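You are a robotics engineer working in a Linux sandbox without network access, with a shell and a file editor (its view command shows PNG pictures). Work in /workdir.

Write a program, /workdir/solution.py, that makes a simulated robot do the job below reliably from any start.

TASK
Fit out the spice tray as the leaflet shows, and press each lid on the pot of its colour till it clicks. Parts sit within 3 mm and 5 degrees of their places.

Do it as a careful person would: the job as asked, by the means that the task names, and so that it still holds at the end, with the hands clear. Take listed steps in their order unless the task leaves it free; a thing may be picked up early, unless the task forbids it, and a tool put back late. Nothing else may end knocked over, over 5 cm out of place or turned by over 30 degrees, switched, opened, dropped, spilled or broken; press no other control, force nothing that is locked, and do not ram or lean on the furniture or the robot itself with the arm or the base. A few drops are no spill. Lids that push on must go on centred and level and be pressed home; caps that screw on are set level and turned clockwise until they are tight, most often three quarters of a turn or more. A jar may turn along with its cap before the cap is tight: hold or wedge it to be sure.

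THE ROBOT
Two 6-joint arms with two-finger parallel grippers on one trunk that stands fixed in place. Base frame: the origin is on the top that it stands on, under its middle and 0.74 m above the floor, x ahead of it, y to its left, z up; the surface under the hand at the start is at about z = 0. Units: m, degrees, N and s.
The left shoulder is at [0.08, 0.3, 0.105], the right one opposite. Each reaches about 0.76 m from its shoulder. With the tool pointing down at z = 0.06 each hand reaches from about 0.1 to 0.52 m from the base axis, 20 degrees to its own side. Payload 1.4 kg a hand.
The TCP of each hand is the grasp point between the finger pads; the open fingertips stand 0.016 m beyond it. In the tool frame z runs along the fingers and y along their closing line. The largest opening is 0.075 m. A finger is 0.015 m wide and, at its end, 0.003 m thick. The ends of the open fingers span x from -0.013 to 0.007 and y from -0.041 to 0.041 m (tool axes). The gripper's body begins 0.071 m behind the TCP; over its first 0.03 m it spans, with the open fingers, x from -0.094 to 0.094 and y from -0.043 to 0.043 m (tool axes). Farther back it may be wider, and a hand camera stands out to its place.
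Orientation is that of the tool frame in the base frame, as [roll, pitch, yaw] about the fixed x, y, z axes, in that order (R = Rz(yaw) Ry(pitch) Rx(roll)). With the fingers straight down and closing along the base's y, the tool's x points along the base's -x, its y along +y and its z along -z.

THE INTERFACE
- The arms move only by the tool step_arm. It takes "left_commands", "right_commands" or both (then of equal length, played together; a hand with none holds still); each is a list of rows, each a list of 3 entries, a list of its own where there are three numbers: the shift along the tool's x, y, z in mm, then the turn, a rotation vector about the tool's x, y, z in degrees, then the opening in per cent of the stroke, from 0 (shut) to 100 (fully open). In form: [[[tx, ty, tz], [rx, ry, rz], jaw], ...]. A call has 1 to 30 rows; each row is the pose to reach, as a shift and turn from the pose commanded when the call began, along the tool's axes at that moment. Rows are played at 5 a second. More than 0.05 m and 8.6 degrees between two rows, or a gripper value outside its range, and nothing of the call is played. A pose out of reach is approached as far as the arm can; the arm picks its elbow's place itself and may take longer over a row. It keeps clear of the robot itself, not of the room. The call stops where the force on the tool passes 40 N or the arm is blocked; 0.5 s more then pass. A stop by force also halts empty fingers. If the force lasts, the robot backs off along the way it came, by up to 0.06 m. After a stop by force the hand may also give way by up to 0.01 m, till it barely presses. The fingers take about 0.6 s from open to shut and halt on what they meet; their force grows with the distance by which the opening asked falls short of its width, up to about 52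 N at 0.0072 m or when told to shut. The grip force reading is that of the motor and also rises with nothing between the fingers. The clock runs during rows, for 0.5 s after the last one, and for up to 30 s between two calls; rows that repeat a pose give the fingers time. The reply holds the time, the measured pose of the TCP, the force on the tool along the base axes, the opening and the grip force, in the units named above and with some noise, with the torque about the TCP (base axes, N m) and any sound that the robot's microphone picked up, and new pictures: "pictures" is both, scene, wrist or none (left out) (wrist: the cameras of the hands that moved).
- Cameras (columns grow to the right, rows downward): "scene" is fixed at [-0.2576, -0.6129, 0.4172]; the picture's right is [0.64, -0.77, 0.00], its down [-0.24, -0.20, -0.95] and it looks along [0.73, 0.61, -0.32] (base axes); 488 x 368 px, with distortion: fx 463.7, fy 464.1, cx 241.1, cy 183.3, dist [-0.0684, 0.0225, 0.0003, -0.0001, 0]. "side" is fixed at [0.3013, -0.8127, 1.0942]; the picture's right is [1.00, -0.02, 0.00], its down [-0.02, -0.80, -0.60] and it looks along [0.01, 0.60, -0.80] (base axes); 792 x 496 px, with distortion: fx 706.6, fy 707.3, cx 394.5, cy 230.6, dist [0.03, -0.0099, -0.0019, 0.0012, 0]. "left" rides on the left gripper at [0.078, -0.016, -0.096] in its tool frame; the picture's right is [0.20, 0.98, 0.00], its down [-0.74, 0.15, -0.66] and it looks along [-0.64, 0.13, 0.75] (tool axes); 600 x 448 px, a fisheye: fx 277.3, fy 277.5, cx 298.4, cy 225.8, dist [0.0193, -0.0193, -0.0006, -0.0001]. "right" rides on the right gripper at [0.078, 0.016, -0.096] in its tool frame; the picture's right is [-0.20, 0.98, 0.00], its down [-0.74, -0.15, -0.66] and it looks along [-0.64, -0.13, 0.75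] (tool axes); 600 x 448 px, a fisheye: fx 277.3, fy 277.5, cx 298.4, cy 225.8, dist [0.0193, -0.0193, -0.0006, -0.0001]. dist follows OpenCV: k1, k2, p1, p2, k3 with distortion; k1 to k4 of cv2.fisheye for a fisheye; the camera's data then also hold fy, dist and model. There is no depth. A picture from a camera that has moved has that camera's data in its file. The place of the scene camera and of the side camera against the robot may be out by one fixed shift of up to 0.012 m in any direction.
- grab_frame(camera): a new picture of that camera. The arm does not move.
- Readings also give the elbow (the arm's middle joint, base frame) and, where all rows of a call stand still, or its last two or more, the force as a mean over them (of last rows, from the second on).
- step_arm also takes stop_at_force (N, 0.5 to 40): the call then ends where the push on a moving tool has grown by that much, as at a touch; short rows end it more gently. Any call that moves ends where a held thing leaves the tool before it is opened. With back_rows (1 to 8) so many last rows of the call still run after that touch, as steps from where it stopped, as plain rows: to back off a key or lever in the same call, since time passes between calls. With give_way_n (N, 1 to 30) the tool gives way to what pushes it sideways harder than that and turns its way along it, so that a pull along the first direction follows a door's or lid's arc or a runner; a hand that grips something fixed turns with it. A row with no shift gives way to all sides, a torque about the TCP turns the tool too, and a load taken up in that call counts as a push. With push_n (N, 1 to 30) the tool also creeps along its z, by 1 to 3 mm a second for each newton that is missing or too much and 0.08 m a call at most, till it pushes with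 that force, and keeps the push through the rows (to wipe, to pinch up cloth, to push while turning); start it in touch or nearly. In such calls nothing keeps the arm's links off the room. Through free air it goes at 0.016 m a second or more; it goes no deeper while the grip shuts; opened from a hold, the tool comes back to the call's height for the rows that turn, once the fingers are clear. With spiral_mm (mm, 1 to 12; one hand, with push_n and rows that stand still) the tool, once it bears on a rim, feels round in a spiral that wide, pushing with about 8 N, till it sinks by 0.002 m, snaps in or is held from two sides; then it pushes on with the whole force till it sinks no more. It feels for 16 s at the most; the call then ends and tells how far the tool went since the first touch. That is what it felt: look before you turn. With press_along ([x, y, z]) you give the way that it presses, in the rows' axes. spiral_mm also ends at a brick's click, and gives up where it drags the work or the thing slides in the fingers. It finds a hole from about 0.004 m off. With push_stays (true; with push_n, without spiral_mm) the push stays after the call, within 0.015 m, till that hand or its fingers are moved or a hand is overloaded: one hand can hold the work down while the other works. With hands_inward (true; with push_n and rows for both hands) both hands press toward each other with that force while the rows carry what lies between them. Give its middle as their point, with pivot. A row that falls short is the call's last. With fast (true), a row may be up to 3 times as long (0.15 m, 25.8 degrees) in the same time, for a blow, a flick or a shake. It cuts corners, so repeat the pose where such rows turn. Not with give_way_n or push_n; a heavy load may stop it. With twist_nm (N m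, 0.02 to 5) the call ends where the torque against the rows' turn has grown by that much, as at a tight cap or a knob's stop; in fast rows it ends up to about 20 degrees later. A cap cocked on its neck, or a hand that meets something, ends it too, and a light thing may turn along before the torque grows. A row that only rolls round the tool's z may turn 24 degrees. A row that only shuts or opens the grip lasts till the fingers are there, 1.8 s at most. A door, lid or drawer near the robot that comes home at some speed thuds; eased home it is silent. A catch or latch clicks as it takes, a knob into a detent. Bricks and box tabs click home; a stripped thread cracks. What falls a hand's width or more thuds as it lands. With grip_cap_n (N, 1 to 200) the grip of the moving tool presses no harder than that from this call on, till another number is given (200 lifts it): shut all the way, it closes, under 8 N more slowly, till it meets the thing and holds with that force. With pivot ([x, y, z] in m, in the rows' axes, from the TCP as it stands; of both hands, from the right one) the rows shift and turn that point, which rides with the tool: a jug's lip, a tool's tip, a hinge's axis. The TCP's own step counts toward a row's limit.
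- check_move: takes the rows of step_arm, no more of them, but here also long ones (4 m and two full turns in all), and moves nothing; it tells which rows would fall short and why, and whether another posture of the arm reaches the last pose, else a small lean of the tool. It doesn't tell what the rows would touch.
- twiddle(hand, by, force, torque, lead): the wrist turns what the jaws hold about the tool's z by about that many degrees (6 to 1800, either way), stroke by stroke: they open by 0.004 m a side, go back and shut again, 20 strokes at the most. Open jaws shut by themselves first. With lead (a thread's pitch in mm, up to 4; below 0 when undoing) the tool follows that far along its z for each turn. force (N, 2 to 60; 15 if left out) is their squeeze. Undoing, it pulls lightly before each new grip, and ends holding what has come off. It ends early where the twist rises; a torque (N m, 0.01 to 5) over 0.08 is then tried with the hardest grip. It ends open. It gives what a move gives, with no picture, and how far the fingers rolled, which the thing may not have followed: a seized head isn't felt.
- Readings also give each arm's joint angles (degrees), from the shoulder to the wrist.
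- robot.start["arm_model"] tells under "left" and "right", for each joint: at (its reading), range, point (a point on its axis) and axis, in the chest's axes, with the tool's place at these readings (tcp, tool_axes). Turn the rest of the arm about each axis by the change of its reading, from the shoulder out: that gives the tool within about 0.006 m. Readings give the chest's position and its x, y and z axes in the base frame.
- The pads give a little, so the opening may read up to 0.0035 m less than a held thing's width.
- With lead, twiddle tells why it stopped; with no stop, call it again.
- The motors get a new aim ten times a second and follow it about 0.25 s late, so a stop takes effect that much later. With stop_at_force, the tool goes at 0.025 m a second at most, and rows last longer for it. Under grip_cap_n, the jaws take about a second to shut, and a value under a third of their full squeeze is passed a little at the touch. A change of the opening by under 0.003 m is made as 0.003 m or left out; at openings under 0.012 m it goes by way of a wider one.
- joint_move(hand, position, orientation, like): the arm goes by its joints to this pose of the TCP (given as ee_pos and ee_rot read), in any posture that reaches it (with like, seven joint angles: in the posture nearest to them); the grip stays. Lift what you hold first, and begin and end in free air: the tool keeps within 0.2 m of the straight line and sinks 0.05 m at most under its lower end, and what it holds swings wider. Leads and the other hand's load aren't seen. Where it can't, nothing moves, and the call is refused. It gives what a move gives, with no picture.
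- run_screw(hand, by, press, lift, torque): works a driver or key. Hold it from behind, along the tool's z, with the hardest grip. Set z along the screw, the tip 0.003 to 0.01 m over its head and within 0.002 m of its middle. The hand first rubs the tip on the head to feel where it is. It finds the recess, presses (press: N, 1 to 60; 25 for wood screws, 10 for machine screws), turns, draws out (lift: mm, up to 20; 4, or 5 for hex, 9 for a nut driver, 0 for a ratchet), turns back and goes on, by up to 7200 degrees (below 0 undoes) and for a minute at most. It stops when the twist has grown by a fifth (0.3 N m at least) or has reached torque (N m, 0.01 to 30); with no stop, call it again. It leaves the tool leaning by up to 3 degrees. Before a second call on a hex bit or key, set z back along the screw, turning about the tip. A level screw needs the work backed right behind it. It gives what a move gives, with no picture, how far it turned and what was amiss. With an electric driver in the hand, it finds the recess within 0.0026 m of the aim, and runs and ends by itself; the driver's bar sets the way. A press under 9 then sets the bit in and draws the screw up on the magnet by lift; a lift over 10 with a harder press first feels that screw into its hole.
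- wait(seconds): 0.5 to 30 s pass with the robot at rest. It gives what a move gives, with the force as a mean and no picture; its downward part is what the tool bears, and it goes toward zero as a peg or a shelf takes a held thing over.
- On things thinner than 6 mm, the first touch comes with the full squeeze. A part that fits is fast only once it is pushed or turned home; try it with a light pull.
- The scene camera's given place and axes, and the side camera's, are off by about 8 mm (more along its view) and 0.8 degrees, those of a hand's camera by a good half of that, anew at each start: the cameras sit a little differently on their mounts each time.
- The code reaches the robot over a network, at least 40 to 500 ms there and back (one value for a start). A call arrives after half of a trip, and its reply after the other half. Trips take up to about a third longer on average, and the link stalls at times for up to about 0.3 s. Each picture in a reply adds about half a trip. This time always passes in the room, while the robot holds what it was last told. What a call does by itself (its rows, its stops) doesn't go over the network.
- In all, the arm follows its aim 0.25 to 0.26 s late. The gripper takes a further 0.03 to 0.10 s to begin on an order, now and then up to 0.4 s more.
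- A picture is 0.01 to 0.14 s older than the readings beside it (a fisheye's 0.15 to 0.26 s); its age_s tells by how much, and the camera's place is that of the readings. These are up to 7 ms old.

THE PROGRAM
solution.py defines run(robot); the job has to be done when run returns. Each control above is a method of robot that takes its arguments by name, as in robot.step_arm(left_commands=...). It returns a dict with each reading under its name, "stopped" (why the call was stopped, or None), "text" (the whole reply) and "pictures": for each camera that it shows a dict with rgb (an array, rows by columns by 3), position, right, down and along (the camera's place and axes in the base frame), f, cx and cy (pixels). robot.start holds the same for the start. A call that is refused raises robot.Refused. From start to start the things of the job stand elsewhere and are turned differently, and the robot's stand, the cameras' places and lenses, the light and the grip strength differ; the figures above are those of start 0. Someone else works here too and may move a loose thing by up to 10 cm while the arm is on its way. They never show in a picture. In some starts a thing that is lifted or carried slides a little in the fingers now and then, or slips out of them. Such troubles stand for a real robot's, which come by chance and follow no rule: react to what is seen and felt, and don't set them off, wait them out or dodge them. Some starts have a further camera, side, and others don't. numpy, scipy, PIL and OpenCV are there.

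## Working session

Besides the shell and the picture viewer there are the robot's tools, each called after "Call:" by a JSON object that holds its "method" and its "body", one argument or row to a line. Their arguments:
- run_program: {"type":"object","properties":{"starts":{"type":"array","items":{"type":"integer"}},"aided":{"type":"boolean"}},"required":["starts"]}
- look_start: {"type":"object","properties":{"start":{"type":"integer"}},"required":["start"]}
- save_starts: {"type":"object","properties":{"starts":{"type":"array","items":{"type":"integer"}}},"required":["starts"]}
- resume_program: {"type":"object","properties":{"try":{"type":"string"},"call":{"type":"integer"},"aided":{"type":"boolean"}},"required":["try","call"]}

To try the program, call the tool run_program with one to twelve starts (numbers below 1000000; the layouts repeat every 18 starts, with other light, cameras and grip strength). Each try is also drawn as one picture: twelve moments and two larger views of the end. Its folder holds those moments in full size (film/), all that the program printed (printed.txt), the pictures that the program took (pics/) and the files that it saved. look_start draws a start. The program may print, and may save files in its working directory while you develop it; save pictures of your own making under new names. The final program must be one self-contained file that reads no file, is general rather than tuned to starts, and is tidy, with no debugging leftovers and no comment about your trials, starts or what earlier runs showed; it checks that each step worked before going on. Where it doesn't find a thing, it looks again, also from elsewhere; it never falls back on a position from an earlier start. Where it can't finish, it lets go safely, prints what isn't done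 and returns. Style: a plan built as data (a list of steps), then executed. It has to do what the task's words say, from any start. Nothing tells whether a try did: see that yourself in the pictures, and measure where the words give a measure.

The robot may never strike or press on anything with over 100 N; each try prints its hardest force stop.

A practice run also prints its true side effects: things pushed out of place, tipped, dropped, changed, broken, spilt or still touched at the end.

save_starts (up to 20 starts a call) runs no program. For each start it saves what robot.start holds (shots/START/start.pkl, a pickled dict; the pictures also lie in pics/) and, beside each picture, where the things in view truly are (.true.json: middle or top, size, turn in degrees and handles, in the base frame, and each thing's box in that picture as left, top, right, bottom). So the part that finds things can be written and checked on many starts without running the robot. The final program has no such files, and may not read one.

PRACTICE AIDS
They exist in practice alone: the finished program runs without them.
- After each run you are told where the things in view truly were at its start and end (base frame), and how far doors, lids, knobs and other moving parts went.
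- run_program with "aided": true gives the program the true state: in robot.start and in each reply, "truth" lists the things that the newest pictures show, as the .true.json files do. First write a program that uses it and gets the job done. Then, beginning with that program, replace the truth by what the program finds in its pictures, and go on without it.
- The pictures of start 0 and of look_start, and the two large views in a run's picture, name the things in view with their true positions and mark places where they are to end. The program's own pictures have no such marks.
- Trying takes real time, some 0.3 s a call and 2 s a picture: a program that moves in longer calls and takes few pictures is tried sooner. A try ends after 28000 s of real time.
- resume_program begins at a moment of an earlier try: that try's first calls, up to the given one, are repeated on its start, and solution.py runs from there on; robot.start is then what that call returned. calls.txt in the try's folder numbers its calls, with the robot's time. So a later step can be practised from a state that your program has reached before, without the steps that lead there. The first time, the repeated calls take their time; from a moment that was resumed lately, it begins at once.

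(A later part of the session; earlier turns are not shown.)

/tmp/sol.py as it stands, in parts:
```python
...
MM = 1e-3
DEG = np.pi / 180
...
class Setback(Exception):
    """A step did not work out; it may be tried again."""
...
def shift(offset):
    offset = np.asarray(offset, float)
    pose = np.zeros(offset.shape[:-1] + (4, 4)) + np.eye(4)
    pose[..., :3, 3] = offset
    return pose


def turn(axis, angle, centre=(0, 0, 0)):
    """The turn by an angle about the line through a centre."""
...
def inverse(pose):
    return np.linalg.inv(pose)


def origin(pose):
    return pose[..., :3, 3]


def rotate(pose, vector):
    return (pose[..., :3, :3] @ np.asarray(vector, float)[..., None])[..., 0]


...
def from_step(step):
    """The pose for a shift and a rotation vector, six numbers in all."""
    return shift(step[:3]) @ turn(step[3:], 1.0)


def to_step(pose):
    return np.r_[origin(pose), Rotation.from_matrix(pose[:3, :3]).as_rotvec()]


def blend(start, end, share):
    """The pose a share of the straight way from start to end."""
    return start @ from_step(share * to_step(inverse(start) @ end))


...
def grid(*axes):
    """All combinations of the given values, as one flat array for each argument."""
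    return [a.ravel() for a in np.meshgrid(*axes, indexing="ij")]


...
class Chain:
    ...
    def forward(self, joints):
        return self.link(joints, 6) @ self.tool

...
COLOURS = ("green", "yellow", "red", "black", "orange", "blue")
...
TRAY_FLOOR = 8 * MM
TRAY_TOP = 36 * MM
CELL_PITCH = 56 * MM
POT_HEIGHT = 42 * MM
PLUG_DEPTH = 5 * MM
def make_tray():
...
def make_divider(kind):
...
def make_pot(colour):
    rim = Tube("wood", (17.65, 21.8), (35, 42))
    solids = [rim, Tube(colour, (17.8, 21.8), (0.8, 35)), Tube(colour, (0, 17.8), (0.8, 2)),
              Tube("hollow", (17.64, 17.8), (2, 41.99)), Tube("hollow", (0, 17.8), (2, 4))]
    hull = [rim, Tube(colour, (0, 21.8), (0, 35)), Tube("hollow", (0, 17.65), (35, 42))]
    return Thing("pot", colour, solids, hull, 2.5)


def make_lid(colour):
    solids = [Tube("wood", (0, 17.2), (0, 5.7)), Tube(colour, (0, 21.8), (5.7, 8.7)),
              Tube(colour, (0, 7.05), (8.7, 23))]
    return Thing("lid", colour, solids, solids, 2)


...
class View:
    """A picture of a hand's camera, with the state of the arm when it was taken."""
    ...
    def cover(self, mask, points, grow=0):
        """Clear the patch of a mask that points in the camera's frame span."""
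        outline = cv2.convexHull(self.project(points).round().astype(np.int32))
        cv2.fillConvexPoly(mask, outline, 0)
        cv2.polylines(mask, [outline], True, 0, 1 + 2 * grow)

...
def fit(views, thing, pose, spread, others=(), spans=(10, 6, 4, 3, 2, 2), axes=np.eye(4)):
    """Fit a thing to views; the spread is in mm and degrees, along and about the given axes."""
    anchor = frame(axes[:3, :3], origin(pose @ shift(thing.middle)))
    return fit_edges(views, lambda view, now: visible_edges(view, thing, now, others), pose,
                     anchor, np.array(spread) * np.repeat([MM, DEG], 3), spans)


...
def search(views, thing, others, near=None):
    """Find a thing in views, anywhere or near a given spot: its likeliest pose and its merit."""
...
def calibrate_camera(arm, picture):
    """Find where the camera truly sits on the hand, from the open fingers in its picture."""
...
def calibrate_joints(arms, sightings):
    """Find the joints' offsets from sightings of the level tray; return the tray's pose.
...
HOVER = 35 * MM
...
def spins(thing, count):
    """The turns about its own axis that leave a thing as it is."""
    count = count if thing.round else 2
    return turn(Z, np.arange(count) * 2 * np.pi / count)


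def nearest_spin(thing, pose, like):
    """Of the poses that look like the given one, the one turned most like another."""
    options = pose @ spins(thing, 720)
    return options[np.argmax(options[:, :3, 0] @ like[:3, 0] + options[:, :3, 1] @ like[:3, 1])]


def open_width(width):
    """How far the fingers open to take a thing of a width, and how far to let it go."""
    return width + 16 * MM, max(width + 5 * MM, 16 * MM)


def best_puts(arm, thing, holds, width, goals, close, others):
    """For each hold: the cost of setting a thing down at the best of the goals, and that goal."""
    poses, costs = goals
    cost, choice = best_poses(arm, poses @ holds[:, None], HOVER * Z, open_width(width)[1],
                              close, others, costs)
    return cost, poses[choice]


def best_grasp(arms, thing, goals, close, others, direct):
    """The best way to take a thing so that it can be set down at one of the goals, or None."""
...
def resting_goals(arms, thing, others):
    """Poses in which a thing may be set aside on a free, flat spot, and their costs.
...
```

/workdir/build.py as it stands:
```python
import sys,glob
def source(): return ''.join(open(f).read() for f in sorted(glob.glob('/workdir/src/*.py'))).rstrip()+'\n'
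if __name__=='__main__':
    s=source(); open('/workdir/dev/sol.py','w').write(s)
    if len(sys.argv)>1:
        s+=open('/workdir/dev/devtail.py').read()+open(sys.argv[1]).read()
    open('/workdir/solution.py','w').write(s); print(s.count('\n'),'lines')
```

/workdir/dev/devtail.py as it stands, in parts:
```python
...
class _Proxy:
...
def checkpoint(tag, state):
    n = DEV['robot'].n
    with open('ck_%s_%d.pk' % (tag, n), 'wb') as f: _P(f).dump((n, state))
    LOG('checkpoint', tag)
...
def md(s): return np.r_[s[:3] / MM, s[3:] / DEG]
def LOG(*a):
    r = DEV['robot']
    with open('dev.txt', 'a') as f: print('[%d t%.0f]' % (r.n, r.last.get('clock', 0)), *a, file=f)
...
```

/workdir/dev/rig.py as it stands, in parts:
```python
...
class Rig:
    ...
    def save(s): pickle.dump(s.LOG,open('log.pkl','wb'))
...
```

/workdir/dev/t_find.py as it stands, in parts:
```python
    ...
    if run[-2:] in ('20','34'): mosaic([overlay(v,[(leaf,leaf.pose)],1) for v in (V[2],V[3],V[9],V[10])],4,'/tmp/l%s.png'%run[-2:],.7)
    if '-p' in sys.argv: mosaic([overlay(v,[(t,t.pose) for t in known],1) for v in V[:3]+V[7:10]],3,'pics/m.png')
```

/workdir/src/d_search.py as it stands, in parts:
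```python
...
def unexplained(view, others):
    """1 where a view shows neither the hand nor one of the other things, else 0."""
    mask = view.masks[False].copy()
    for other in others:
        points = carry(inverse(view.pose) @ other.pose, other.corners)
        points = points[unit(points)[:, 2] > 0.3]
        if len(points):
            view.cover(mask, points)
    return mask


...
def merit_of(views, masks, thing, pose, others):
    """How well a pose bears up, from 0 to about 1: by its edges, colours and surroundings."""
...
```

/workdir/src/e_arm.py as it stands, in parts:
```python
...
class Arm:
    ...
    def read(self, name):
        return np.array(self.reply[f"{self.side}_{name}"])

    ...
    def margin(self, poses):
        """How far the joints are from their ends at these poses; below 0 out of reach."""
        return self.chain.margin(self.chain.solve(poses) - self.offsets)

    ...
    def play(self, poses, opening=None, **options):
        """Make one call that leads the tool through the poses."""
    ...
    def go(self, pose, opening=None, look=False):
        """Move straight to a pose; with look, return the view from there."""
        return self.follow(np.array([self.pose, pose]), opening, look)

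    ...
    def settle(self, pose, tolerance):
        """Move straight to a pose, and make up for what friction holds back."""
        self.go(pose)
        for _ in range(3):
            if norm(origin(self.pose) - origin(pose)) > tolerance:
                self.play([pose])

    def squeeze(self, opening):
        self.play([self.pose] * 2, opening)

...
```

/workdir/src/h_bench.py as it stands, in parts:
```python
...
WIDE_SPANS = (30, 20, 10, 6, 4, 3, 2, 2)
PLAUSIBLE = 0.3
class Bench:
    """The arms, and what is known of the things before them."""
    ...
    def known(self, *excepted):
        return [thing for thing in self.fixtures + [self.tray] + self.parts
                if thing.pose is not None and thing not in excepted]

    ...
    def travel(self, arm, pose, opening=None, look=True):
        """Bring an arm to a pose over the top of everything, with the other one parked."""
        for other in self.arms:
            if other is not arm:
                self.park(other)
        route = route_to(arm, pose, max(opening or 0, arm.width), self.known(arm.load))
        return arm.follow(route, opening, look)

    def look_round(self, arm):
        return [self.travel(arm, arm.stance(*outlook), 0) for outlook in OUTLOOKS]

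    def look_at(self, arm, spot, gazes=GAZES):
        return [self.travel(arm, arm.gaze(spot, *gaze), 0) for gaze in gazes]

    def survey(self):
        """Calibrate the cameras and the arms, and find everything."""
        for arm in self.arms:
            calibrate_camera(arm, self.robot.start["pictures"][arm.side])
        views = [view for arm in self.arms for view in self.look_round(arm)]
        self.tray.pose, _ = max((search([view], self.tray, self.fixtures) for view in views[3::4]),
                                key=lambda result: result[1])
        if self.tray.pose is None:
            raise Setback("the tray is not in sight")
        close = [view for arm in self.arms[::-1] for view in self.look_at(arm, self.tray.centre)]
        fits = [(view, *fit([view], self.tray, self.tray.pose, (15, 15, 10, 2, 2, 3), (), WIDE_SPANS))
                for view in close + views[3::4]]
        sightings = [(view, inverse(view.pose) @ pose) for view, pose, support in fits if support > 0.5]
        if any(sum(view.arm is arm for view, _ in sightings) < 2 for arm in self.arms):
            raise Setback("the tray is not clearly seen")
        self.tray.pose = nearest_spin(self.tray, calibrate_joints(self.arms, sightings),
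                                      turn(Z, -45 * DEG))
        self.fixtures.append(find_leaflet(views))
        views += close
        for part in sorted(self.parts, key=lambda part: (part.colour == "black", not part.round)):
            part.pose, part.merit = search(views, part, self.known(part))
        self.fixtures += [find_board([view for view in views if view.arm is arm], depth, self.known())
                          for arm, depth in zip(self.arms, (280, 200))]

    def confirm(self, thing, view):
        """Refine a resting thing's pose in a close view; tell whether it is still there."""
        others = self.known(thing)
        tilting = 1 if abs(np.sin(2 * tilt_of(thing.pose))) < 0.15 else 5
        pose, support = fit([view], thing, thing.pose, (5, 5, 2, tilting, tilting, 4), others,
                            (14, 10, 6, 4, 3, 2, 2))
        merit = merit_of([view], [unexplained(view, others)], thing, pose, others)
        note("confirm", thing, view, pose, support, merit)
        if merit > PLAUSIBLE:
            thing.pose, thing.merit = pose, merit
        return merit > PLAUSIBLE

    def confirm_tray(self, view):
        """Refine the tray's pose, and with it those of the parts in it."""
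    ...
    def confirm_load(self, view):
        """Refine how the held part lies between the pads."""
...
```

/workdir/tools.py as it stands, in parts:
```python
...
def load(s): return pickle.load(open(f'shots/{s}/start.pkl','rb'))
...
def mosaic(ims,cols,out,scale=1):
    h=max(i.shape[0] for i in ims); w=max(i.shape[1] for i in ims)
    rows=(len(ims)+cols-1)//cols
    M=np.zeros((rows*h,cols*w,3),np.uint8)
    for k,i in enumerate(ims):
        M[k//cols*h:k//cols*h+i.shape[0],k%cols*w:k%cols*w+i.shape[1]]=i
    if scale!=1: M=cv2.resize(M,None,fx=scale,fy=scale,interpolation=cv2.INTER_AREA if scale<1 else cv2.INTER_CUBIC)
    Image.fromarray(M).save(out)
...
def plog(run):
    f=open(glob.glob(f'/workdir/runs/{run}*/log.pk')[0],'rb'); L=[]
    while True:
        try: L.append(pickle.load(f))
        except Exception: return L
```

```bash
cd /workdir && python - <<'EOF'
p='src/h_bench.py'; s=open(p).read()
a=s.index('    def survey(self):'); b=s.index('        self.fixtures.append(find_leaflet')
s=s[:a]+'''    def sight_tray(self, arm):
        """Look round and at the tray; return the views and the sightings of the tray in them."""
        views = self.look_round(arm)
        guess, merit = search(views[-1:], self.tray, self.fixtures)
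        if merit < PLAUSIBLE:
            guess, merit = search(views, self.tray, self.fixtures)
        if guess is None:
            raise Setback("the tray is not in sight")
        guess = nearest_spin(self.tray, guess, turn(Z, -45 * DEG))
        views += self.look_at(arm, origin(guess) + TRAY_TOP / 2 * Z)
        fits = [(view, *fit([view], self.tray, guess, (15, 15, 10, 2, 2, 3), (), WIDE_SPANS))
                for view in views[-4:]]
        sightings = [(view, inverse(view.pose) @ pose) for view, pose, support in fits if support > 0.5]
        if len(sightings) < 2:
            raise Setback("the tray is not clearly seen")
        return views, sightings

    def survey(self):
        """Calibrate the cameras and the arms, and find everything."""
        for arm in self.arms:
            calibrate_camera(arm, self.robot.start["pictures"][arm.side])
        views, sightings = (left + right for left, right in zip(*map(self.sight_tray, self.arms[::-1])))
        self.tray.pose = calibrate_joints(self.arms, sightings)
'''+s[b:].replace("        views += close\n","")
open(p,'w').write(s)
EOF
cat > src/i_skills.py <<'EOF'
# ---------------------------------------------------------------- moving parts

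DIRECT_COST = 12
GRIP_FORCE = 200


def lift(arm, height=HOVER, look=True):
    """Raise the hand straight up, or else back it off along its fingers."""
    pose = shift(height * Z) @ arm.pose
    if arm.margin(pose) < 0:
        pose = arm.pose @ shift(-height * Z)
    return arm.go(pose, look=look)


def take(bench, part, grasp):
    """Pick a part up, steering by the camera."""
    arm, pose = grasp.arm, grasp.pose
    view = bench.travel(arm, pose @ grasp.hold @ shift(-HOVER * Z), open_width(grasp.width)[0])
    for height in (15 * MM, 0):
        if not bench.confirm(part, view):
            part.merit = 0
            raise Setback(f"the {part.name} is not where it was")
        pose = nearest_spin(part, part.pose, pose)
        if height:
            view = arm.go(pose @ grasp.hold @ shift(-height * Z), look=True)
    arm.settle(pose @ grasp.hold, 1.5 * MM)
    miss = to_step(inverse(arm.pose) @ pose @ grasp.hold)
    arm.squeeze(0)
    LOG("grasp miss", md(miss), "width", arm.width, arm.read("grip_force"))
    arm.load, arm.grip = part, from_step(miss * [1, 0, 1, 0, 1, 0]) @ inverse(grasp.hold)
    part.placed = False
    if not bench.confirm_load(lift(arm)):
        raise Setback(f"the {part.name} is not in the hand")
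    return arm


def release(arm, width):
    arm.squeeze(open_width(width)[1])
    arm.load.pose = arm.pose @ arm.grip
    arm.load = None


def surroundings(bench, part):
    """The things that the hand has to come close to in the tray, and all the others."""
    close = [bench.tray] + [other for other in bench.parts if other.placed and not other.round]
    return close, bench.known(part, *close)


def goals_of(bench, step):
    poses = bench.tray.pose @ step.place @ spins(step.part, 36)
    return poses, np.zeros(len(poses))


def fetch(bench, step):
    """Get a part into a hand that can bring it to its place; stand it elsewhere first if need be."""
    part = step.part
    for _ in range(3):
        close, others = surroundings(bench, part)
        grasp = best_grasp(bench.arms, part, goals_of(bench, step), close, others, True)
        LOG("plan", part.name, grasp and (grasp.arm.side, round(grasp.cost, 1)))
        if grasp and grasp.cost < DIRECT_COST:
            return take(bench, part, grasp), grasp.width
        goals = resting_goals(bench.arms, part, close + others)
        grasp = best_grasp(bench.arms, part, goals, [], close + others, False)
        if not grasp:
            break
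        arm = take(bench, part, grasp)
        goal = best_puts(arm, part, inverse(arm.grip)[None], grasp.width, goals, [], close + others)[1][0]
        bench.confirm_load(bench.travel(arm, shift(HOVER * Z) @ goal @ inverse(arm.grip)))
        arm.go(goal @ inverse(arm.grip))
        release(arm, grasp.width)
        view = arm.go(arm.pose @ shift(-HOVER * Z), 60 * MM, look=True)
        part.pose, part.merit = search([view], part, bench.known(part), part.centre)
    raise Setback(f"the {part.name} cannot be grasped")


def bring(bench, step):
    """Fetch a part and hold it over its place; return the arm, the width held and the place."""
    arm, width = fetch(bench, step)
    goal = best_puts(arm, step.part, inverse(arm.grip)[None], width, goals_of(bench, step),
                     *surroundings(bench, step.part))[1][0]
    place = inverse(bench.tray.pose) @ goal
    view = bench.travel(arm, shift((HOVER + 5 * MM) * Z) @ goal @ inverse(arm.grip))
    bench.confirm_load(view)
    bench.confirm_tray(view)
    return arm, width, place


EOF
cat > src/j_plan.py <<'EOF'
# ---------------------------------------------------------------- the job

@dataclass
class Step:
    part: Thing
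    place: np.ndarray       # the part's pose in the tray's frame


def make_plan():
    """The steps of the leaflet, in its order."""
    cells = {colour: shift([x * CELL_PITCH, y * CELL_PITCH, TRAY_FLOOR])
             for colour, y, x in zip(COLOURS, *grid((0.5, -0.5), (1, 0, -1)))}
    plan = [Step(make_divider("long divider"), shift(TRAY_FLOOR * Z))]
    plan += [Step(make_divider("short divider"),
                  shift([x * CELL_PITCH, 0, TRAY_FLOOR]) @ turn(Z, 90 * DEG)) for x in (0.5, -0.5)]
    plan += [Step(make_pot(colour), cell) for colour, cell in cells.items()]
    plan += [Step(make_lid(colour), cell @ shift((POT_HEIGHT - PLUG_DEPTH) * Z))
             for colour, cell in cells.items()]
    return plan
EOF
cat > dev/x_a.py <<'EOF'
def run(robot):
    robot=_Proxy(robot); plan=make_plan(); bench=Bench(robot,[s.part for s in plan])
    bench.survey()
    LOG(*['%s %.2f'%(p.name,p.merit) for p in bench.parts])
    checkpoint('survey',(bench,plan))
    arm,width,place=bring(bench,plan[0])
    checkpoint('hover',(bench,plan,arm,width,place))
    for h in (32,31):
        g=bench.tray.pose@place; t=shift(h*MM*Z)@g@inverse(arm.grip)
        v=arm.go(t,look=True); bench.confirm_load(v); bench.confirm_tray(v)
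        LOG('rel',md(to_step(inverse(bench.tray.pose@place)@arm.load.pose)))
    checkpoint('low',(bench,plan,arm,width,place))
EOF
python build.py dev/x_a.py
```

```text
1442 lines
```

Call:
{"method": "run_program", "body": {
  "starts": [0],
  "aided": true
}}

```text
start 0: the program crashed; ended at 67 s after 17 calls; force stops 0; side effects: none; picture: runs/008_start0/film.png
truly, at the start (base frame, m): spice tray middle [0.348, -0.04, 0.018], turned -90.0 degrees; long divider middle [0.446, 0.205, 0.032], turned -90.0 degrees; short divider middle [0.403, 0.205, 0.032], turned -90.0 degrees; short divider middle [0.489, 0.205, 0.032], turned -90.0 degrees; red spice pot middle [0.332, -0.187, 0.039], turned 176.0 degrees; yellow spice pot middle [0.489, -0.358, 0.039], turned 177.0 degrees; green spice pot middle [0.235, -0.241, 0.021], turned 114.0 degrees; blue spice pot middle [0.347, -0.399, 0.039], turned 8.0 degrees; orange spice pot middle [0.3, -0.338, 0.039], turned 162.0 degrees; black spice pot middle [0.373, -0.248, 0.039], turned -83.0 degrees; red pot lid middle [0.348, 0.091, 0.03], turned 81.0 degrees; yellow pot lid middle [0.231, 0.095, 0.03], turned 169.0 degrees; green pot lid middle [0.465, 0.056, 0.012], turned -142.0 degrees; blue pot lid middle [0.369, 0.311, 0.03], turned -132.0 degrees; orange pot lid middle [0.27, 0.297, 0.03], turned -104.0 degrees; black pot lid middle [0.236, 0.217, 0.03], turned 63.0 degrees
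truly, at the end (base frame, m): spice tray middle [0.348, -0.04, 0.018], turned -90.0 degrees; long divider middle [0.446, 0.205, 0.032], turned -90.0 degrees; short divider middle [0.403, 0.205, 0.032], turned -90.0 degrees; short divider middle [0.489, 0.205, 0.032], turned -90.0 degrees; red spice pot middle [0.332, -0.187, 0.039], turned 176.0 degrees; yellow spice pot middle [0.489, -0.358, 0.039], turned 177.0 degrees; green spice pot middle [0.235, -0.241, 0.021], turned 114.0 degrees; blue spice pot middle [0.347, -0.399, 0.039], turned 8.0 degrees; orange spice pot middle [0.3, -0.338, 0.039], turned 162.0 degrees; black spice pot middle [0.373, -0.248, 0.039], turned -83.0 degrees; red pot lid middle [0.348, 0.091, 0.03], turned 81.0 degrees; yellow pot lid middle [0.231, 0.095, 0.03], turned 169.0 degrees; green pot lid middle [0.465, 0.056, 0.012], turned -142.0 degrees; blue pot lid middle [0.369, 0.311, 0.03], turned -132.0 degrees; orange pot lid middle [0.27, 0.297, 0.03], turned -104.0 degrees; black pot lid middle [0.236, 0.217, 0.03], turned 63.0 degrees
Traceback (most recent call last):
  File "solution.py", line 1436, in run
    arm,width,place=bring(bench,plan[0])
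                    ~~~~~^^^^^^^^^^^^^^^
  File "solution.py", line 1348, in bring
    arm, width = fetch(bench, step)
                 ~~~~~^^^^^^^^^^^^^
  File "solution.py", line 1331, in fetch
    return take(bench, part, grasp), grasp.width
           ~~~~^^^^^^^^^^^^^^^^^^^^
  File "solution.py", line 1291, in take
    raise Setback(f"the {part.name} is not where it was")
<run_path>.Setback: the long divider is not where it was
```

```bash
cd /workdir && cat runs/008_start0/dev.txt && cat >> dev/off.py <<'EOF'
_g=sol.__dict__; exec(open('/workdir/dev/devtail.py').read(),_g)
restore=_g['restore']; md=_g['md']; overlay2=_g['overlay']
def fits(run):
    f=open(glob.glob(f'/workdir/runs/{run}*/fits.pk')[0],'rb'); L=[]
    while True:
        try: L.append(pickle.load(f))
        except Exception: return L
def thing_named(n):
    w=n.split(); return make_tray() if n=='tray' else make_divider(n) if w[-1]=='divider' else make_pot(w[0]) if w[-1]=='pot' else make_lid(w[0])
def show_fits(run,calls,scale=2,box=None,cols=2,base=0,out='pics/m.png'):
    """overlay of the logged fits at these calls"""
    L=plog(run); F=fits(run); ims=[]
    ck=sorted(glob.glob(f'/workdir/runs/{run}*/ck_*'))
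    bench=_g['_U'](open(ck[0],'rb')).load()[1][0]
    for n in calls:
        fs=[f for f in F if f[0]==n]; r=L[n-base][2]; side=[k for k in r['pictures'] if k in('left','right')][0]
        arm=[a for a in bench.arms if a.side==side][0]; arm.reply=r; arm.load=None; v=View(arm,r['pictures'][side]); items=[]
        for f in fs:
            th=thing_named(f[2]); th.pose=v.pose@inverse(f[4])@f[7]
            if f[1]=='load': arm.load=th
            items.append(th)
        im=overlay2(v,[(t,t.pose,[o for o in items if o is not t]) for t in items],scale,box)
        cv2.putText(im,str(n),(5,18),0,.6,(255,255,0),2); ims.append(im)
    mosaic(ims,cols,out)
EOF
python -c "
import sys; sys.path.insert(0,'dev')
from off import *
show_fits('008',[17],2,None,1)"
```

```text
[16 t46] long divider 0.41 short divider 0.44 short divider 0.43 green pot 0.55 yellow pot 0.59 red pot 0.59 black pot 0.65 orange pot 0.65 blue pot 0.69 green lid 0.36 yellow lid 0.68 red lid 0.53 black lid 0.52 orange lid 0.60 blue lid 0.54
[16 t46] checkpoint survey
[16 t46] plan long divider ('left', np.float64(0.8))
[17 t67] confirm long divider l moved [-1.7  3.4 -1.3 -0.1  0.5 -0.5] z 18.4 tilt 1.6 [0.71 0.  ]
```

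View /workdir/pics/m.png

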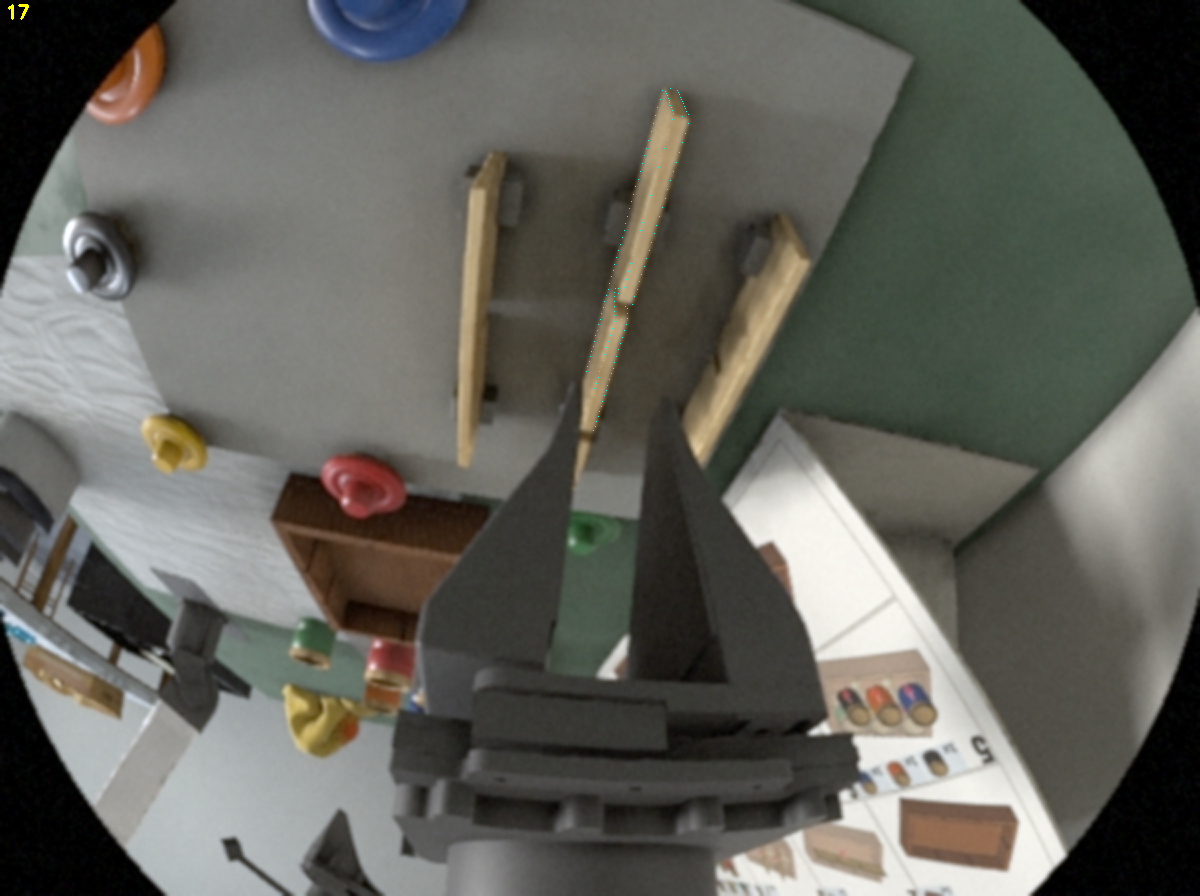

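```bash
cd /workdir && python - <<'EOF'
p='src/h_bench.py'; s=open(p).read()
s=s.replace("merit_of([view], [unexplained(view, others)], thing, pose, others)","merit_of([view], [view.masks[False]], thing, pose, others)")
open(p,'w').write(s)
p='src/d_search.py'; s=open(p).read()
s=s.replace('''        if len(points):
            view.cover(mask, points)''','''        if len(points) and other.kind != "board":
            view.cover(mask, points)''')
open(p,'w').write(s)
EOF
cat > dev/x_a.py <<'EOF'
def run(robot):
    robot=_Proxy(robot); bench,plan=restore('008','survey')
    arm,width,place=bring(bench,plan[0])
    checkpoint('hover',(bench,plan,arm,width,place))
    for h in (32,31):
        g=bench.tray.pose@place; t=shift(h*MM*Z)@g@inverse(arm.grip)
        v=arm.go(t,look=True); bench.confirm_load(v); bench.confirm_tray(v)
        LOG('rel',md(to_step(inverse(bench.tray.pose@place)@arm.load.pose)))
    checkpoint('low',(bench,plan,arm,width,place))
EOF
python build.py dev/x_a.py; cat runs/008_start0/calls.txt | cut -c1-150 | tail -4
```

```text
1439 lines
14 40.1 s step_arm
15 43.2 s step_arm
16 46.3 s step_arm
17 67.1 s step_arm
```

Call:
{"method": "resume_program", "body": {
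  "try": "008_start0",
  "call": 16,
  "aided": true
}}

```text
start 0: the program ran to its end; ended at 62 s after 10 calls; force stops 0; side effects: spice long is still touched; picture: runs/009_start0/film.png
truly, at the start (base frame, m): spice tray middle [0.348, -0.04, 0.018], turned -90.0 degrees; long divider middle [0.446, 0.205, 0.032], turned -90.0 degrees; short divider middle [0.403, 0.205, 0.032], turned -90.0 degrees; short divider middle [0.489, 0.205, 0.032], turned -90.0 degrees; red spice pot middle [0.332, -0.187, 0.039], turned 176.0 degrees; yellow spice pot middle [0.489, -0.358, 0.039], turned 177.0 degrees; green spice pot middle [0.235, -0.241, 0.021], turned 114.0 degrees; blue spice pot middle [0.347, -0.399, 0.039], turned 8.0 degrees; orange spice pot middle [0.3, -0.338, 0.039], turned 162.0 degrees; black spice pot middle [0.373, -0.248, 0.039], turned -83.0 degrees; red pot lid middle [0.348, 0.091, 0.03], turned 81.0 degrees; yellow pot lid middle [0.231, 0.095, 0.03], turned 169.0 degrees; green pot lid middle [0.465, 0.056, 0.012], turned -142.0 degrees; blue pot lid middle [0.369, 0.311, 0.03], turned -132.0 degrees; orange pot lid middle [0.27, 0.297, 0.03], turned -104.0 degrees; black pot lid middle [0.236, 0.217, 0.03], turned 63.0 degrees
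truly, at the end (base frame, m): spice tray middle [0.348, -0.04, 0.018], turned -90.0 degrees; long divider middle [0.349, -0.041, 0.051], turned -90.0 degrees; short divider middle [0.403, 0.205, 0.032], turned -90.0 degrees; short divider middle [0.489, 0.205, 0.032], turned -90.0 degrees; red spice pot middle [0.332, -0.187, 0.039], turned 176.0 degrees; yellow spice pot middle [0.489, -0.358, 0.039], turned 177.0 degrees; green spice pot middle [0.235, -0.241, 0.021], turned 114.0 degrees; blue spice pot middle [0.347, -0.399, 0.039], turned 8.0 degrees; orange spice pot middle [0.3, -0.338, 0.039], turned 162.0 degrees; black spice pot middle [0.373, -0.248, 0.039], turned -83.0 degrees; red pot lid middle [0.348, 0.091, 0.03], turned 81.0 degrees; yellow pot lid middle [0.231, 0.095, 0.03], turned 170.0 degrees; green pot lid middle [0.465, 0.056, 0.012], turned -142.0 degrees; blue pot lid middle [0.369, 0.311, 0.03], turned -132.0 degrees; orange pot lid middle [0.27, 0.297, 0.03], turned -104.0 degrees; black pot lid middle [0.236, 0.217, 0.03], turned 63.0 degrees
```

```bash
cd /workdir && cat runs/009_start0/dev.txt; cat runs/009_start0/calls.txt | tail -3; python -c "
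import sys; sys.path.insert(0,'dev')
from off import *
show_fits('009',[22,23,25,26],2,(130,0,470,260),2,16)"
```

```text
[16 t46] plan long divider ('left', np.float64(0.8))
[17 t49] confirm long divider l moved [-1.7  3.2 -1.1 -0.4  0.5 -0.6] z 18.7 tilt 1.5 [0.74 0.43]
[18 t50] confirm long divider l moved [ 0.8 -0.2 -1.1  0.  -0.1  0.1] z 17.6 tilt 1.4 [0.77 0.45]
[22 t54] grasp miss [ 0.31  0.38 -0.34 -0.03 -0.11  0.21] width 0.003 52.0
[23 t56] load long divider l moved [-0.8 -0.4  1.3  1.1  1.2 -0.2] z 52.9 tilt 3.2 [0.9]
[24 t59] load long divider l moved [ 0.  -0.  -0.1  0.3  0.  -0.1] z 48.3 tilt 0.4 [0.97]
[24 t59] tray tray l moved [-1.6  0.2 -0.2 -0.3 -0.1 -0.1] z -0.2 tilt 0.3 [0.82]
[24 t59] checkpoint hover
[25 t61] load long divider l moved [-0.1 -0.  -0.1  0.1 -0.3  0. ] z 42.1 tilt 0.6 [0.96]
[25 t61] tray tray l moved [ 0.8  0.8 -0.2  0.1  0.1  0.1] z -0.4 tilt 0.2 [0.81]
[25 t61] rel [ 0.94  0.36 34.45  0.06 -0.39 -0.06]
[26 t62] load long divider l moved [ 0.1 -0.  -0.2 -0.   0.  -0. ] z 38.3 tilt 0.3 [0.95]
[26 t62] tray tray l moved [ 0.  -0.5  0.  -0.1 -0.1 -0.1] z -0.4 tilt 0.3 [0.81]
[26 t62] rel [-0.22  0.54 30.65 -0.25 -0.    0.02]
[26 t62] checkpoint low
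24 59.2 s step_arm
25 60.6 s step_arm
26 62.0 s step_armTraceback (most recent call last):
  File "<string>", line 4, in <module>
    show_fits('009',[22,23,25,26],2,(130,0,470,260),2,16)
    ~~~~~~~~~^^^^^^^^^^^^^^^^^^^^^^^^^^^^^^^^^^^^^^^^^^^^
  File "/workdir/dev/off.py", line 54, in show_fits
    fs=[f for f in F if f[0]==n]; r=L[n-base][2]; side=[k for k in r['pictures'] if k in('left','right')][0]
                                                       ~~~~~~~~~~~~~~~~~~~~~~~~~~~~~~~~~~~~~~~~~~~~~~~~~~^^^
IndexError: list index out of range
```

View /workdir/pics/m.png

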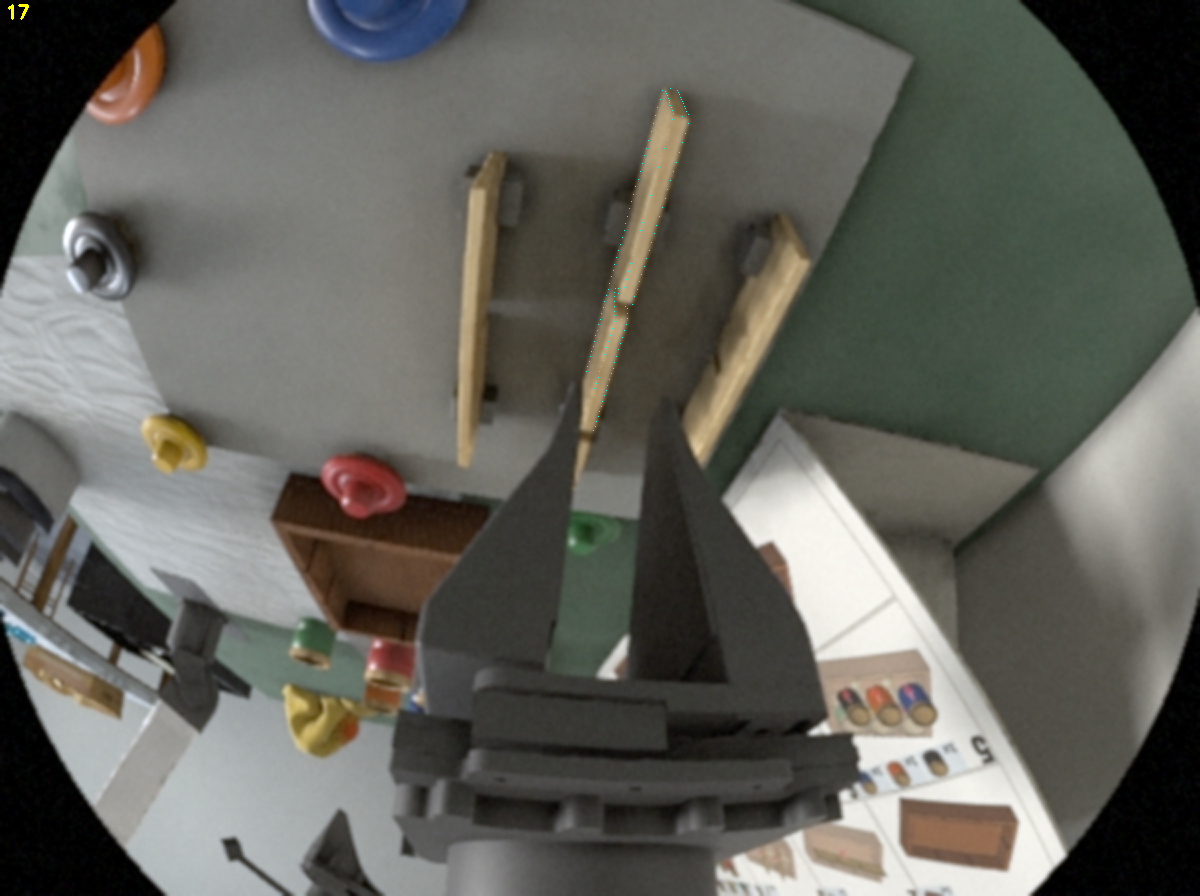

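```bash
cd /workdir && python -c "
import sys; sys.path.insert(0,'dev')
from off import *
show_fits('009',[26],4,(150,0,470,280),1,16)"
```

```text
(no output)
```

View /workdir/pics/m.png

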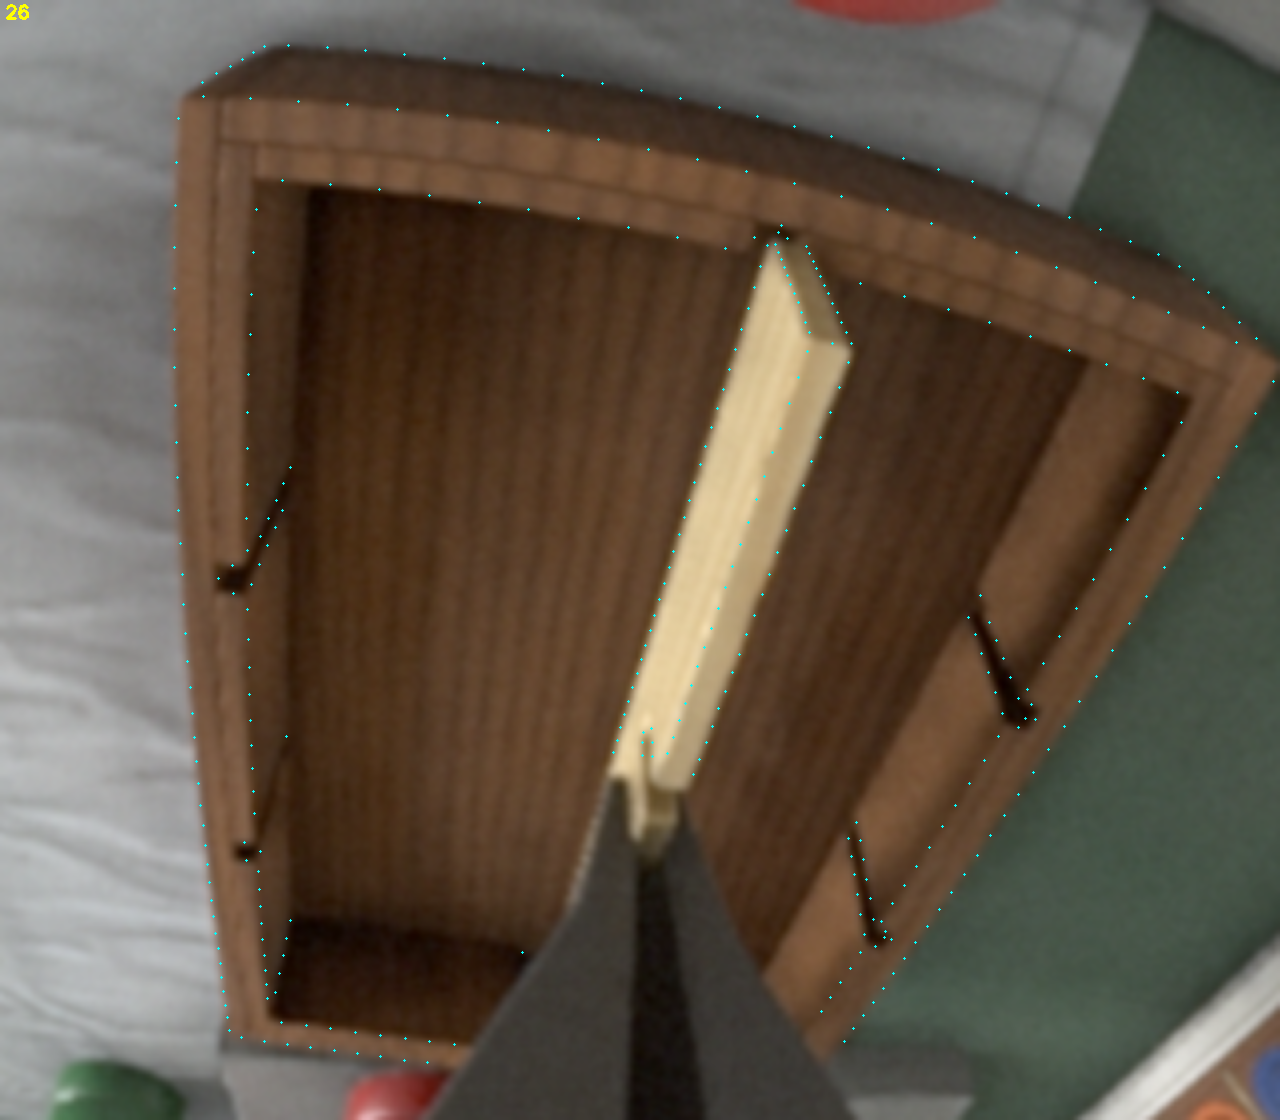

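```bash
cd /workdir && cat > dev/x_a.py <<'EOF'
def rep(bench,arm,place,tag,look=True):
    r=arm.reply
    LOG(tag,'stopped',r['stopped'],'F',arm.read('contact_force'),'T',arm.read('ft_torque'),'rel by readings',md(to_step(inverse(bench.tray.pose@place)@arm.pose@arm.grip)),[l for l in r['text'].split('\n') if not l.startswith(('left_','right_','clock','chest'))][:4])
    if look:
        v=View(arm,arm.robot.grab_frame(camera=arm.side)['pictures'][arm.side]); bench.confirm_load(v); bench.confirm_tray(v)
        LOG('  rel',md(to_step(inverse(bench.tray.pose@place)@arm.load.pose)))
def run(robot):
    robot=_Proxy(robot); bench,plan,arm,width,place=restore('009','low')
    for h in (24,15,5,-3):
        g=bench.tray.pose@place; t=shift(h*MM*Z)@g@inverse(arm.grip)
        arm.play([blend(arm.pose,t,k) for k in (.25,.5,.75,1,1)],stop_at_force=15); rep(bench,arm,place,h)
        if arm.reply['stopped']: break
EOF
python build.py dev/x_a.py
```

```text
1442 lines
```

Call:
{"method": "resume_program", "body": {
  "try": "009_start0",
  "call": 26
}}

```text
start 0: the program ran to its end; ended at 70 s after 8 calls; force stops 0; side effects: spice long is still touched; picture: runs/010_start0/film.png
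truly, at the start (base frame, m): spice tray middle [0.348, -0.04, 0.018], turned -90.0 degrees; long divider middle [0.446, 0.205, 0.032], turned -90.0 degrees; short divider middle [0.403, 0.205, 0.032], turned -90.0 degrees; short divider middle [0.489, 0.205, 0.032], turned -90.0 degrees; red spice pot middle [0.332, -0.187, 0.039], turned 176.0 degrees; yellow spice pot middle [0.489, -0.358, 0.039], turned 177.0 degrees; green spice pot middle [0.235, -0.241, 0.021], turned 114.0 degrees; blue spice pot middle [0.347, -0.399, 0.039], turned 8.0 degrees; orange spice pot middle [0.3, -0.338, 0.039], turned 162.0 degrees; black spice pot middle [0.373, -0.248, 0.039], turned -83.0 degrees; red pot lid middle [0.348, 0.091, 0.03], turned 81.0 degrees; yellow pot lid middle [0.231, 0.095, 0.03], turned 169.0 degrees; green pot lid middle [0.465, 0.056, 0.012], turned -142.0 degrees; blue pot lid middle [0.369, 0.311, 0.03], turned -132.0 degrees; orange pot lid middle [0.27, 0.297, 0.03], turned -104.0 degrees; black pot lid middle [0.236, 0.217, 0.03], turned 63.0 degrees
truly, at the end (base frame, m): spice tray middle [0.348, -0.04, 0.018], turned -90.0 degrees; long divider middle [0.35, -0.041, 0.05], turned -90.0 degrees; short divider middle [0.403, 0.205, 0.032], turned -90.0 degrees; short divider middle [0.489, 0.205, 0.032], turned -90.0 degrees; red spice pot middle [0.332, -0.187, 0.039], turned 176.0 degrees; yellow spice pot middle [0.489, -0.358, 0.039], turned 177.0 degrees; green spice pot middle [0.235, -0.241, 0.021], turned 114.0 degrees; blue spice pot middle [0.347, -0.399, 0.039], turned 8.0 degrees; orange spice pot middle [0.3, -0.338, 0.039], turned 162.0 degrees; black spice pot middle [0.373, -0.248, 0.039], turned -83.0 degrees; red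 pot lid middle [0.348, 0.091, 0.03], turned 81.0 degrees; yellow pot lid middle [0.231, 0.095, 0.03], turned 170.0 degrees; green pot lid middle [0.465, 0.056, 0.012], turned -142.0 degrees; blue pot lid middle [0.369, 0.311, 0.03], turned -132.0 degrees; orange pot lid middle [0.27, 0.297, 0.03], turned -104.0 degrees; black pot lid middle [0.236, 0.217, 0.03], turned 63.0 degrees
```

```bash
cd /workdir && cat runs/010_start0/dev.txt
```

```text
[27 t64] 24 stopped None F [ 1.8 -1.1  2.6] T [0.18 0.04 0.01] rel by readings [-0.13  0.35 29.97  0.33  0.1   0.13] ["left joints allow a turn about the tool's z of: [70.0, -160.0]"]
[28 t0] load long divider l moved [-0.  -0.   0.1  0.   0.1  0. ] z 37.5 tilt 0.5 [0.95]
[28 t0] tray tray l moved [-0.5  0.1 -0.2  0.  -0.   0. ] z -0.6 tilt 0.3 [0.84]
[28 t0]   rel [-0.05  0.85 30.12  0.28  0.14  0.07]
[29 t66] 15 stopped None F [-0.2 -0.7  9.5] T [0.15 0.   0.02] rel by readings [ 0.12  1.25 29.07  0.59 -0.35  0.12] ["left joints allow a turn about the tool's z of: [70.0, -160.0]"]
[30 t0] load long divider l moved [ 0.4 -0.   0.1 -0.   1.  -0. ] z 36.4 tilt 0.9 [0.94]
[30 t0] tray tray l moved [ 0.3  0.2 -0.6 -0.   0.1  0. ] z -1.1 tilt 0.3 [0.86]
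[30 t0]   rel [-0.27  0.97 29.5   0.72  0.7   0.17]
[31 t68] 5 stopped None F [-1.7  0.7 17.2] T [ 0.09  0.05 -0.02] rel by readings [ 0.9   1.   28.66  1.44 -0.89  0.1 ] ["left joints allow a turn about the tool's z of: [70.0, -160.0]"]
[32 t0] load long divider l moved [ 0.2 -0.   0.2  0.1  1.5  0.1] z 35.3 tilt 1.5 [0.97]
[32 t0] tray tray l moved [-0.1 -0.5 -1.   0.1 -0.  -0. ] z -2.1 tilt 0.2 [0.87]
[32 t0]   rel [-0.1   1.08 29.37  1.34  0.52  0.09]
[33 t70] -3 stopped None F [-5.1  4.5 26.3] T [ 0.1   0.11 -0.09] rel by readings [ 1.17  0.71 24.17  1.39 -1.77  0.08] ["left joints allow a turn about the tool's z of: [70.0, -160.0]"]
[34 t0] load long divider l moved [ 0.6 -0.1  0.4  0.1  2.8  0.2] z 29.5 tilt 1.7 [0.96]
[34 t0] tray tray l moved [-0.7 -0.  -5.2  0.4  0.5 -0. ] z -7.4 tilt 0.4 [0.83]
[34 t0]   rel [-0.09  1.24 28.86  1.82  0.61  0.  ]
```

```bash
cd /workdir && cat > dev/x_h.py <<'EOF'
def rep(bench,arm,place,tag,look=True):
    r=arm.reply
    LOG(tag,'stopped',r['stopped'],'F',arm.read('contact_force'),'T',arm.read('ft_torque'),'rel by readings',md(to_step(inverse(bench.tray.pose@place)@arm.pose@arm.grip)),[l for l in r['text'].split('\n') if not l.startswith(('left','right','clock','chest'))][:4])
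    if look:
        v=View(arm,arm.robot.grab_frame(camera=arm.side)['pictures'][arm.side]); bench.confirm_load(v); bench.confirm_tray(v)
        LOG('  rel',md(to_step(inverse(bench.tray.pose@place)@arm.load.pose)))
EOF
cat dev/x_h.py > dev/x_a.py; cat >> dev/x_a.py <<'EOF'
def run(robot):
    robot=_Proxy(robot); bench,plan,arm,width,place=restore('009','low')
    down=rotate(inverse(arm.pose),-Z)
    arm.play([arm.pose]*2,push_n=10,spiral_mm=3,press_along=down.tolist()); rep(bench,arm,place,'spiral'); print(arm.reply['text'])
    arm.play([arm.pose]*2); rep(bench,arm,place,'zero')
EOF
python build.py dev/x_a.py
```

```text
1441 lines
```

Call:
{"method": "resume_program", "body": {
  "try": "009_start0",
  "call": 26
}}

```text
start 0: the program ran to its end; ended at 81 s after 4 calls; force stops 0; side effects: spice long is still touched; picture: runs/011_start0/film.png
truly, at the start (base frame, m): spice tray middle [0.348, -0.04, 0.018], turned -90.0 degrees; long divider middle [0.446, 0.205, 0.032], turned -90.0 degrees; short divider middle [0.403, 0.205, 0.032], turned -90.0 degrees; short divider middle [0.489, 0.205, 0.032], turned -90.0 degrees; red spice pot middle [0.332, -0.187, 0.039], turned 176.0 degrees; yellow spice pot middle [0.489, -0.358, 0.039], turned 177.0 degrees; green spice pot middle [0.235, -0.241, 0.021], turned 114.0 degrees; blue spice pot middle [0.347, -0.399, 0.039], turned 8.0 degrees; orange spice pot middle [0.3, -0.338, 0.039], turned 162.0 degrees; black spice pot middle [0.373, -0.248, 0.039], turned -83.0 degrees; red pot lid middle [0.348, 0.091, 0.03], turned 81.0 degrees; yellow pot lid middle [0.231, 0.095, 0.03], turned 169.0 degrees; green pot lid middle [0.465, 0.056, 0.012], turned -142.0 degrees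; blue pot lid middle [0.369, 0.311, 0.03], turned -132.0 degrees; orange pot lid middle [0.27, 0.297, 0.03], turned -104.0 degrees; black pot lid middle [0.236, 0.217, 0.03], turned 63.0 degrees
truly, at the end (base frame, m): spice tray middle [0.348, -0.04, 0.018], turned -90.0 degrees; long divider middle [0.35, -0.042, 0.05], turned -90.0 degrees; short divider middle [0.489, 0.205, 0.032], turned -90.0 degrees; red spice pot middle [0.332, -0.187, 0.039], turned 176.0 degrees; yellow spice pot middle [0.489, -0.358, 0.039], turned 177.0 degrees; green spice pot middle [0.235, -0.241, 0.021], turned 114.0 degrees; blue spice pot middle [0.347, -0.399, 0.039], turned 8.0 degrees; orange spice pot middle [0.3, -0.338, 0.039], turned 162.0 degrees; black spice pot middle [0.373, -0.248, 0.039], turned -83.0 degrees; red pot lid middle [0.348, 0.091, 0.03], turned 81.0 degrees; yellow pot lid middle [0.231, 0.095, 0.03], turned 170.0 degrees; green pot lid middle [0.465, 0.056, 0.012], turned -142.0 degrees; blue pot lid middle [0.369, 0.311, 0.03], turned -132.0 degrees; orange pot lid middle [0.27, 0.297, 0.03], turned -104.0 degrees; black pot lid middle [0.236, 0.217, 0.03], turned 63.0 degrees; spice lid board middle [0.368, 0.205, 0.014], turned -90.0 degrees
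clock: 79.5
left_ee_pos: [0.3526, -0.0197, 0.0664]
left_ee_rot: [177.7, 11.5, 90.0]
left_contact_force: [-0.6, 1.2, 7.1]
left_mean force: [-1.32, 1.0, 8.52]
left_ft_torque: [-0.17, 0.02, 0.05]
left_gripper_width: 0.003
left_grip_force: 51.6
left_joint angles: [49.0, 35.0, 0.0, 71.1, 63.6, 84.2, -40.2]
left_elbow: [0.1719, 0.171, 0.3209]
right_ee_pos: [0.2607, -0.3916, 0.1997]
right_ee_rot: [-179.6, 20.4, 155.3]
right_contact_force: [-0.9, 0.5, 0.9]
right_mean force: [0.15, 0.12, 0.06]
right_ft_torque: [0.01, 0.01, 0.0]
right_gripper_width: 0.0
right_grip_force: 40.3
right_joint angles: [-24.2, -17.6, 0.0, 102.0, 75.2, 90.6, 0.5]
right_elbow: [0.0059, -0.2759, 0.3571]
left joints allow a turn about the tool's z of: [70.0, -160.0]
the left tool went since the first touch: [0.0, -0.0002, -0.0005]
chest position: [0.0, 0.0, 0.105]
chest axes: [[1.0, 0.0, 0.0001], [0.0, 1.0, 0.0], [-0.0001, 0.0, 1.0]]
```

```bash
cd /workdir && cat runs/011_start0/dev.txt
```

```text
[27 t80] spiral stopped None F [-0.6  1.2  7.1] T [-0.17  0.02  0.05] rel by readings [ 0.95  1.65 28.59  1.64 -1.87 -0.14] ['the left tool went since the first touch: [0.0, -0.0002, -0.0005]']
[28 t0] load long divider l moved [ 0.6  0.   0.1 -0.1  2.6 -0.1] z 36.0 tilt 1.9 [0.92]
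[28 t0] tray tray l moved [ 0.3  0.1 -1.2  0.2 -0.   0.1] z -1.5 tilt 0.2 [0.85]
[28 t0]   rel [-0.1   1.43 29.47  1.64  0.55  0.05]
[29 t81] zero stopped None F [-2.5  2.1  7.9] T [-0.27 -0.01  0.  ] rel by readings [-0.1   1.38 29.47  1.64  0.55  0.25] []
[30 t0] load long divider l moved [ 0.2 -0.   0.1  0.   0.3  0.1] z 35.8 tilt 2.0 [0.95]
[30 t0] tray tray l moved [-0.1  0.   0.   0.   0.1  0.1] z -1.5 tilt 0.1 [0.84]
[30 t0]   rel [-0.28  1.47 29.33  1.71  0.8   0.06]
```

```bash
cd /workdir && cat dev/x_h.py > dev/x_a.py; cat >> dev/x_a.py <<'EOF'
def run(robot):
    robot=_Proxy(robot); bench,plan,arm,width,place=restore('009','low')
    arm.go(shift(40*MM*Z)@arm.pose); q0=arm.joints; c=np.zeros(6); D=[]
    for d in [.1]*14+[-.1]*24+[.25]*12+[-.25]*12+[1.5,-1.5]*5:
        arm.play([arm.chain.forward(arm.joints+arm.offsets+d*DEG)]); c+=d
        D.append(np.r_[c[0],(arm.joints-q0)/DEG])
    np.save('stair.npy',D)
EOF
python build.py dev/x_a.py
```

```text
1443 lines
```

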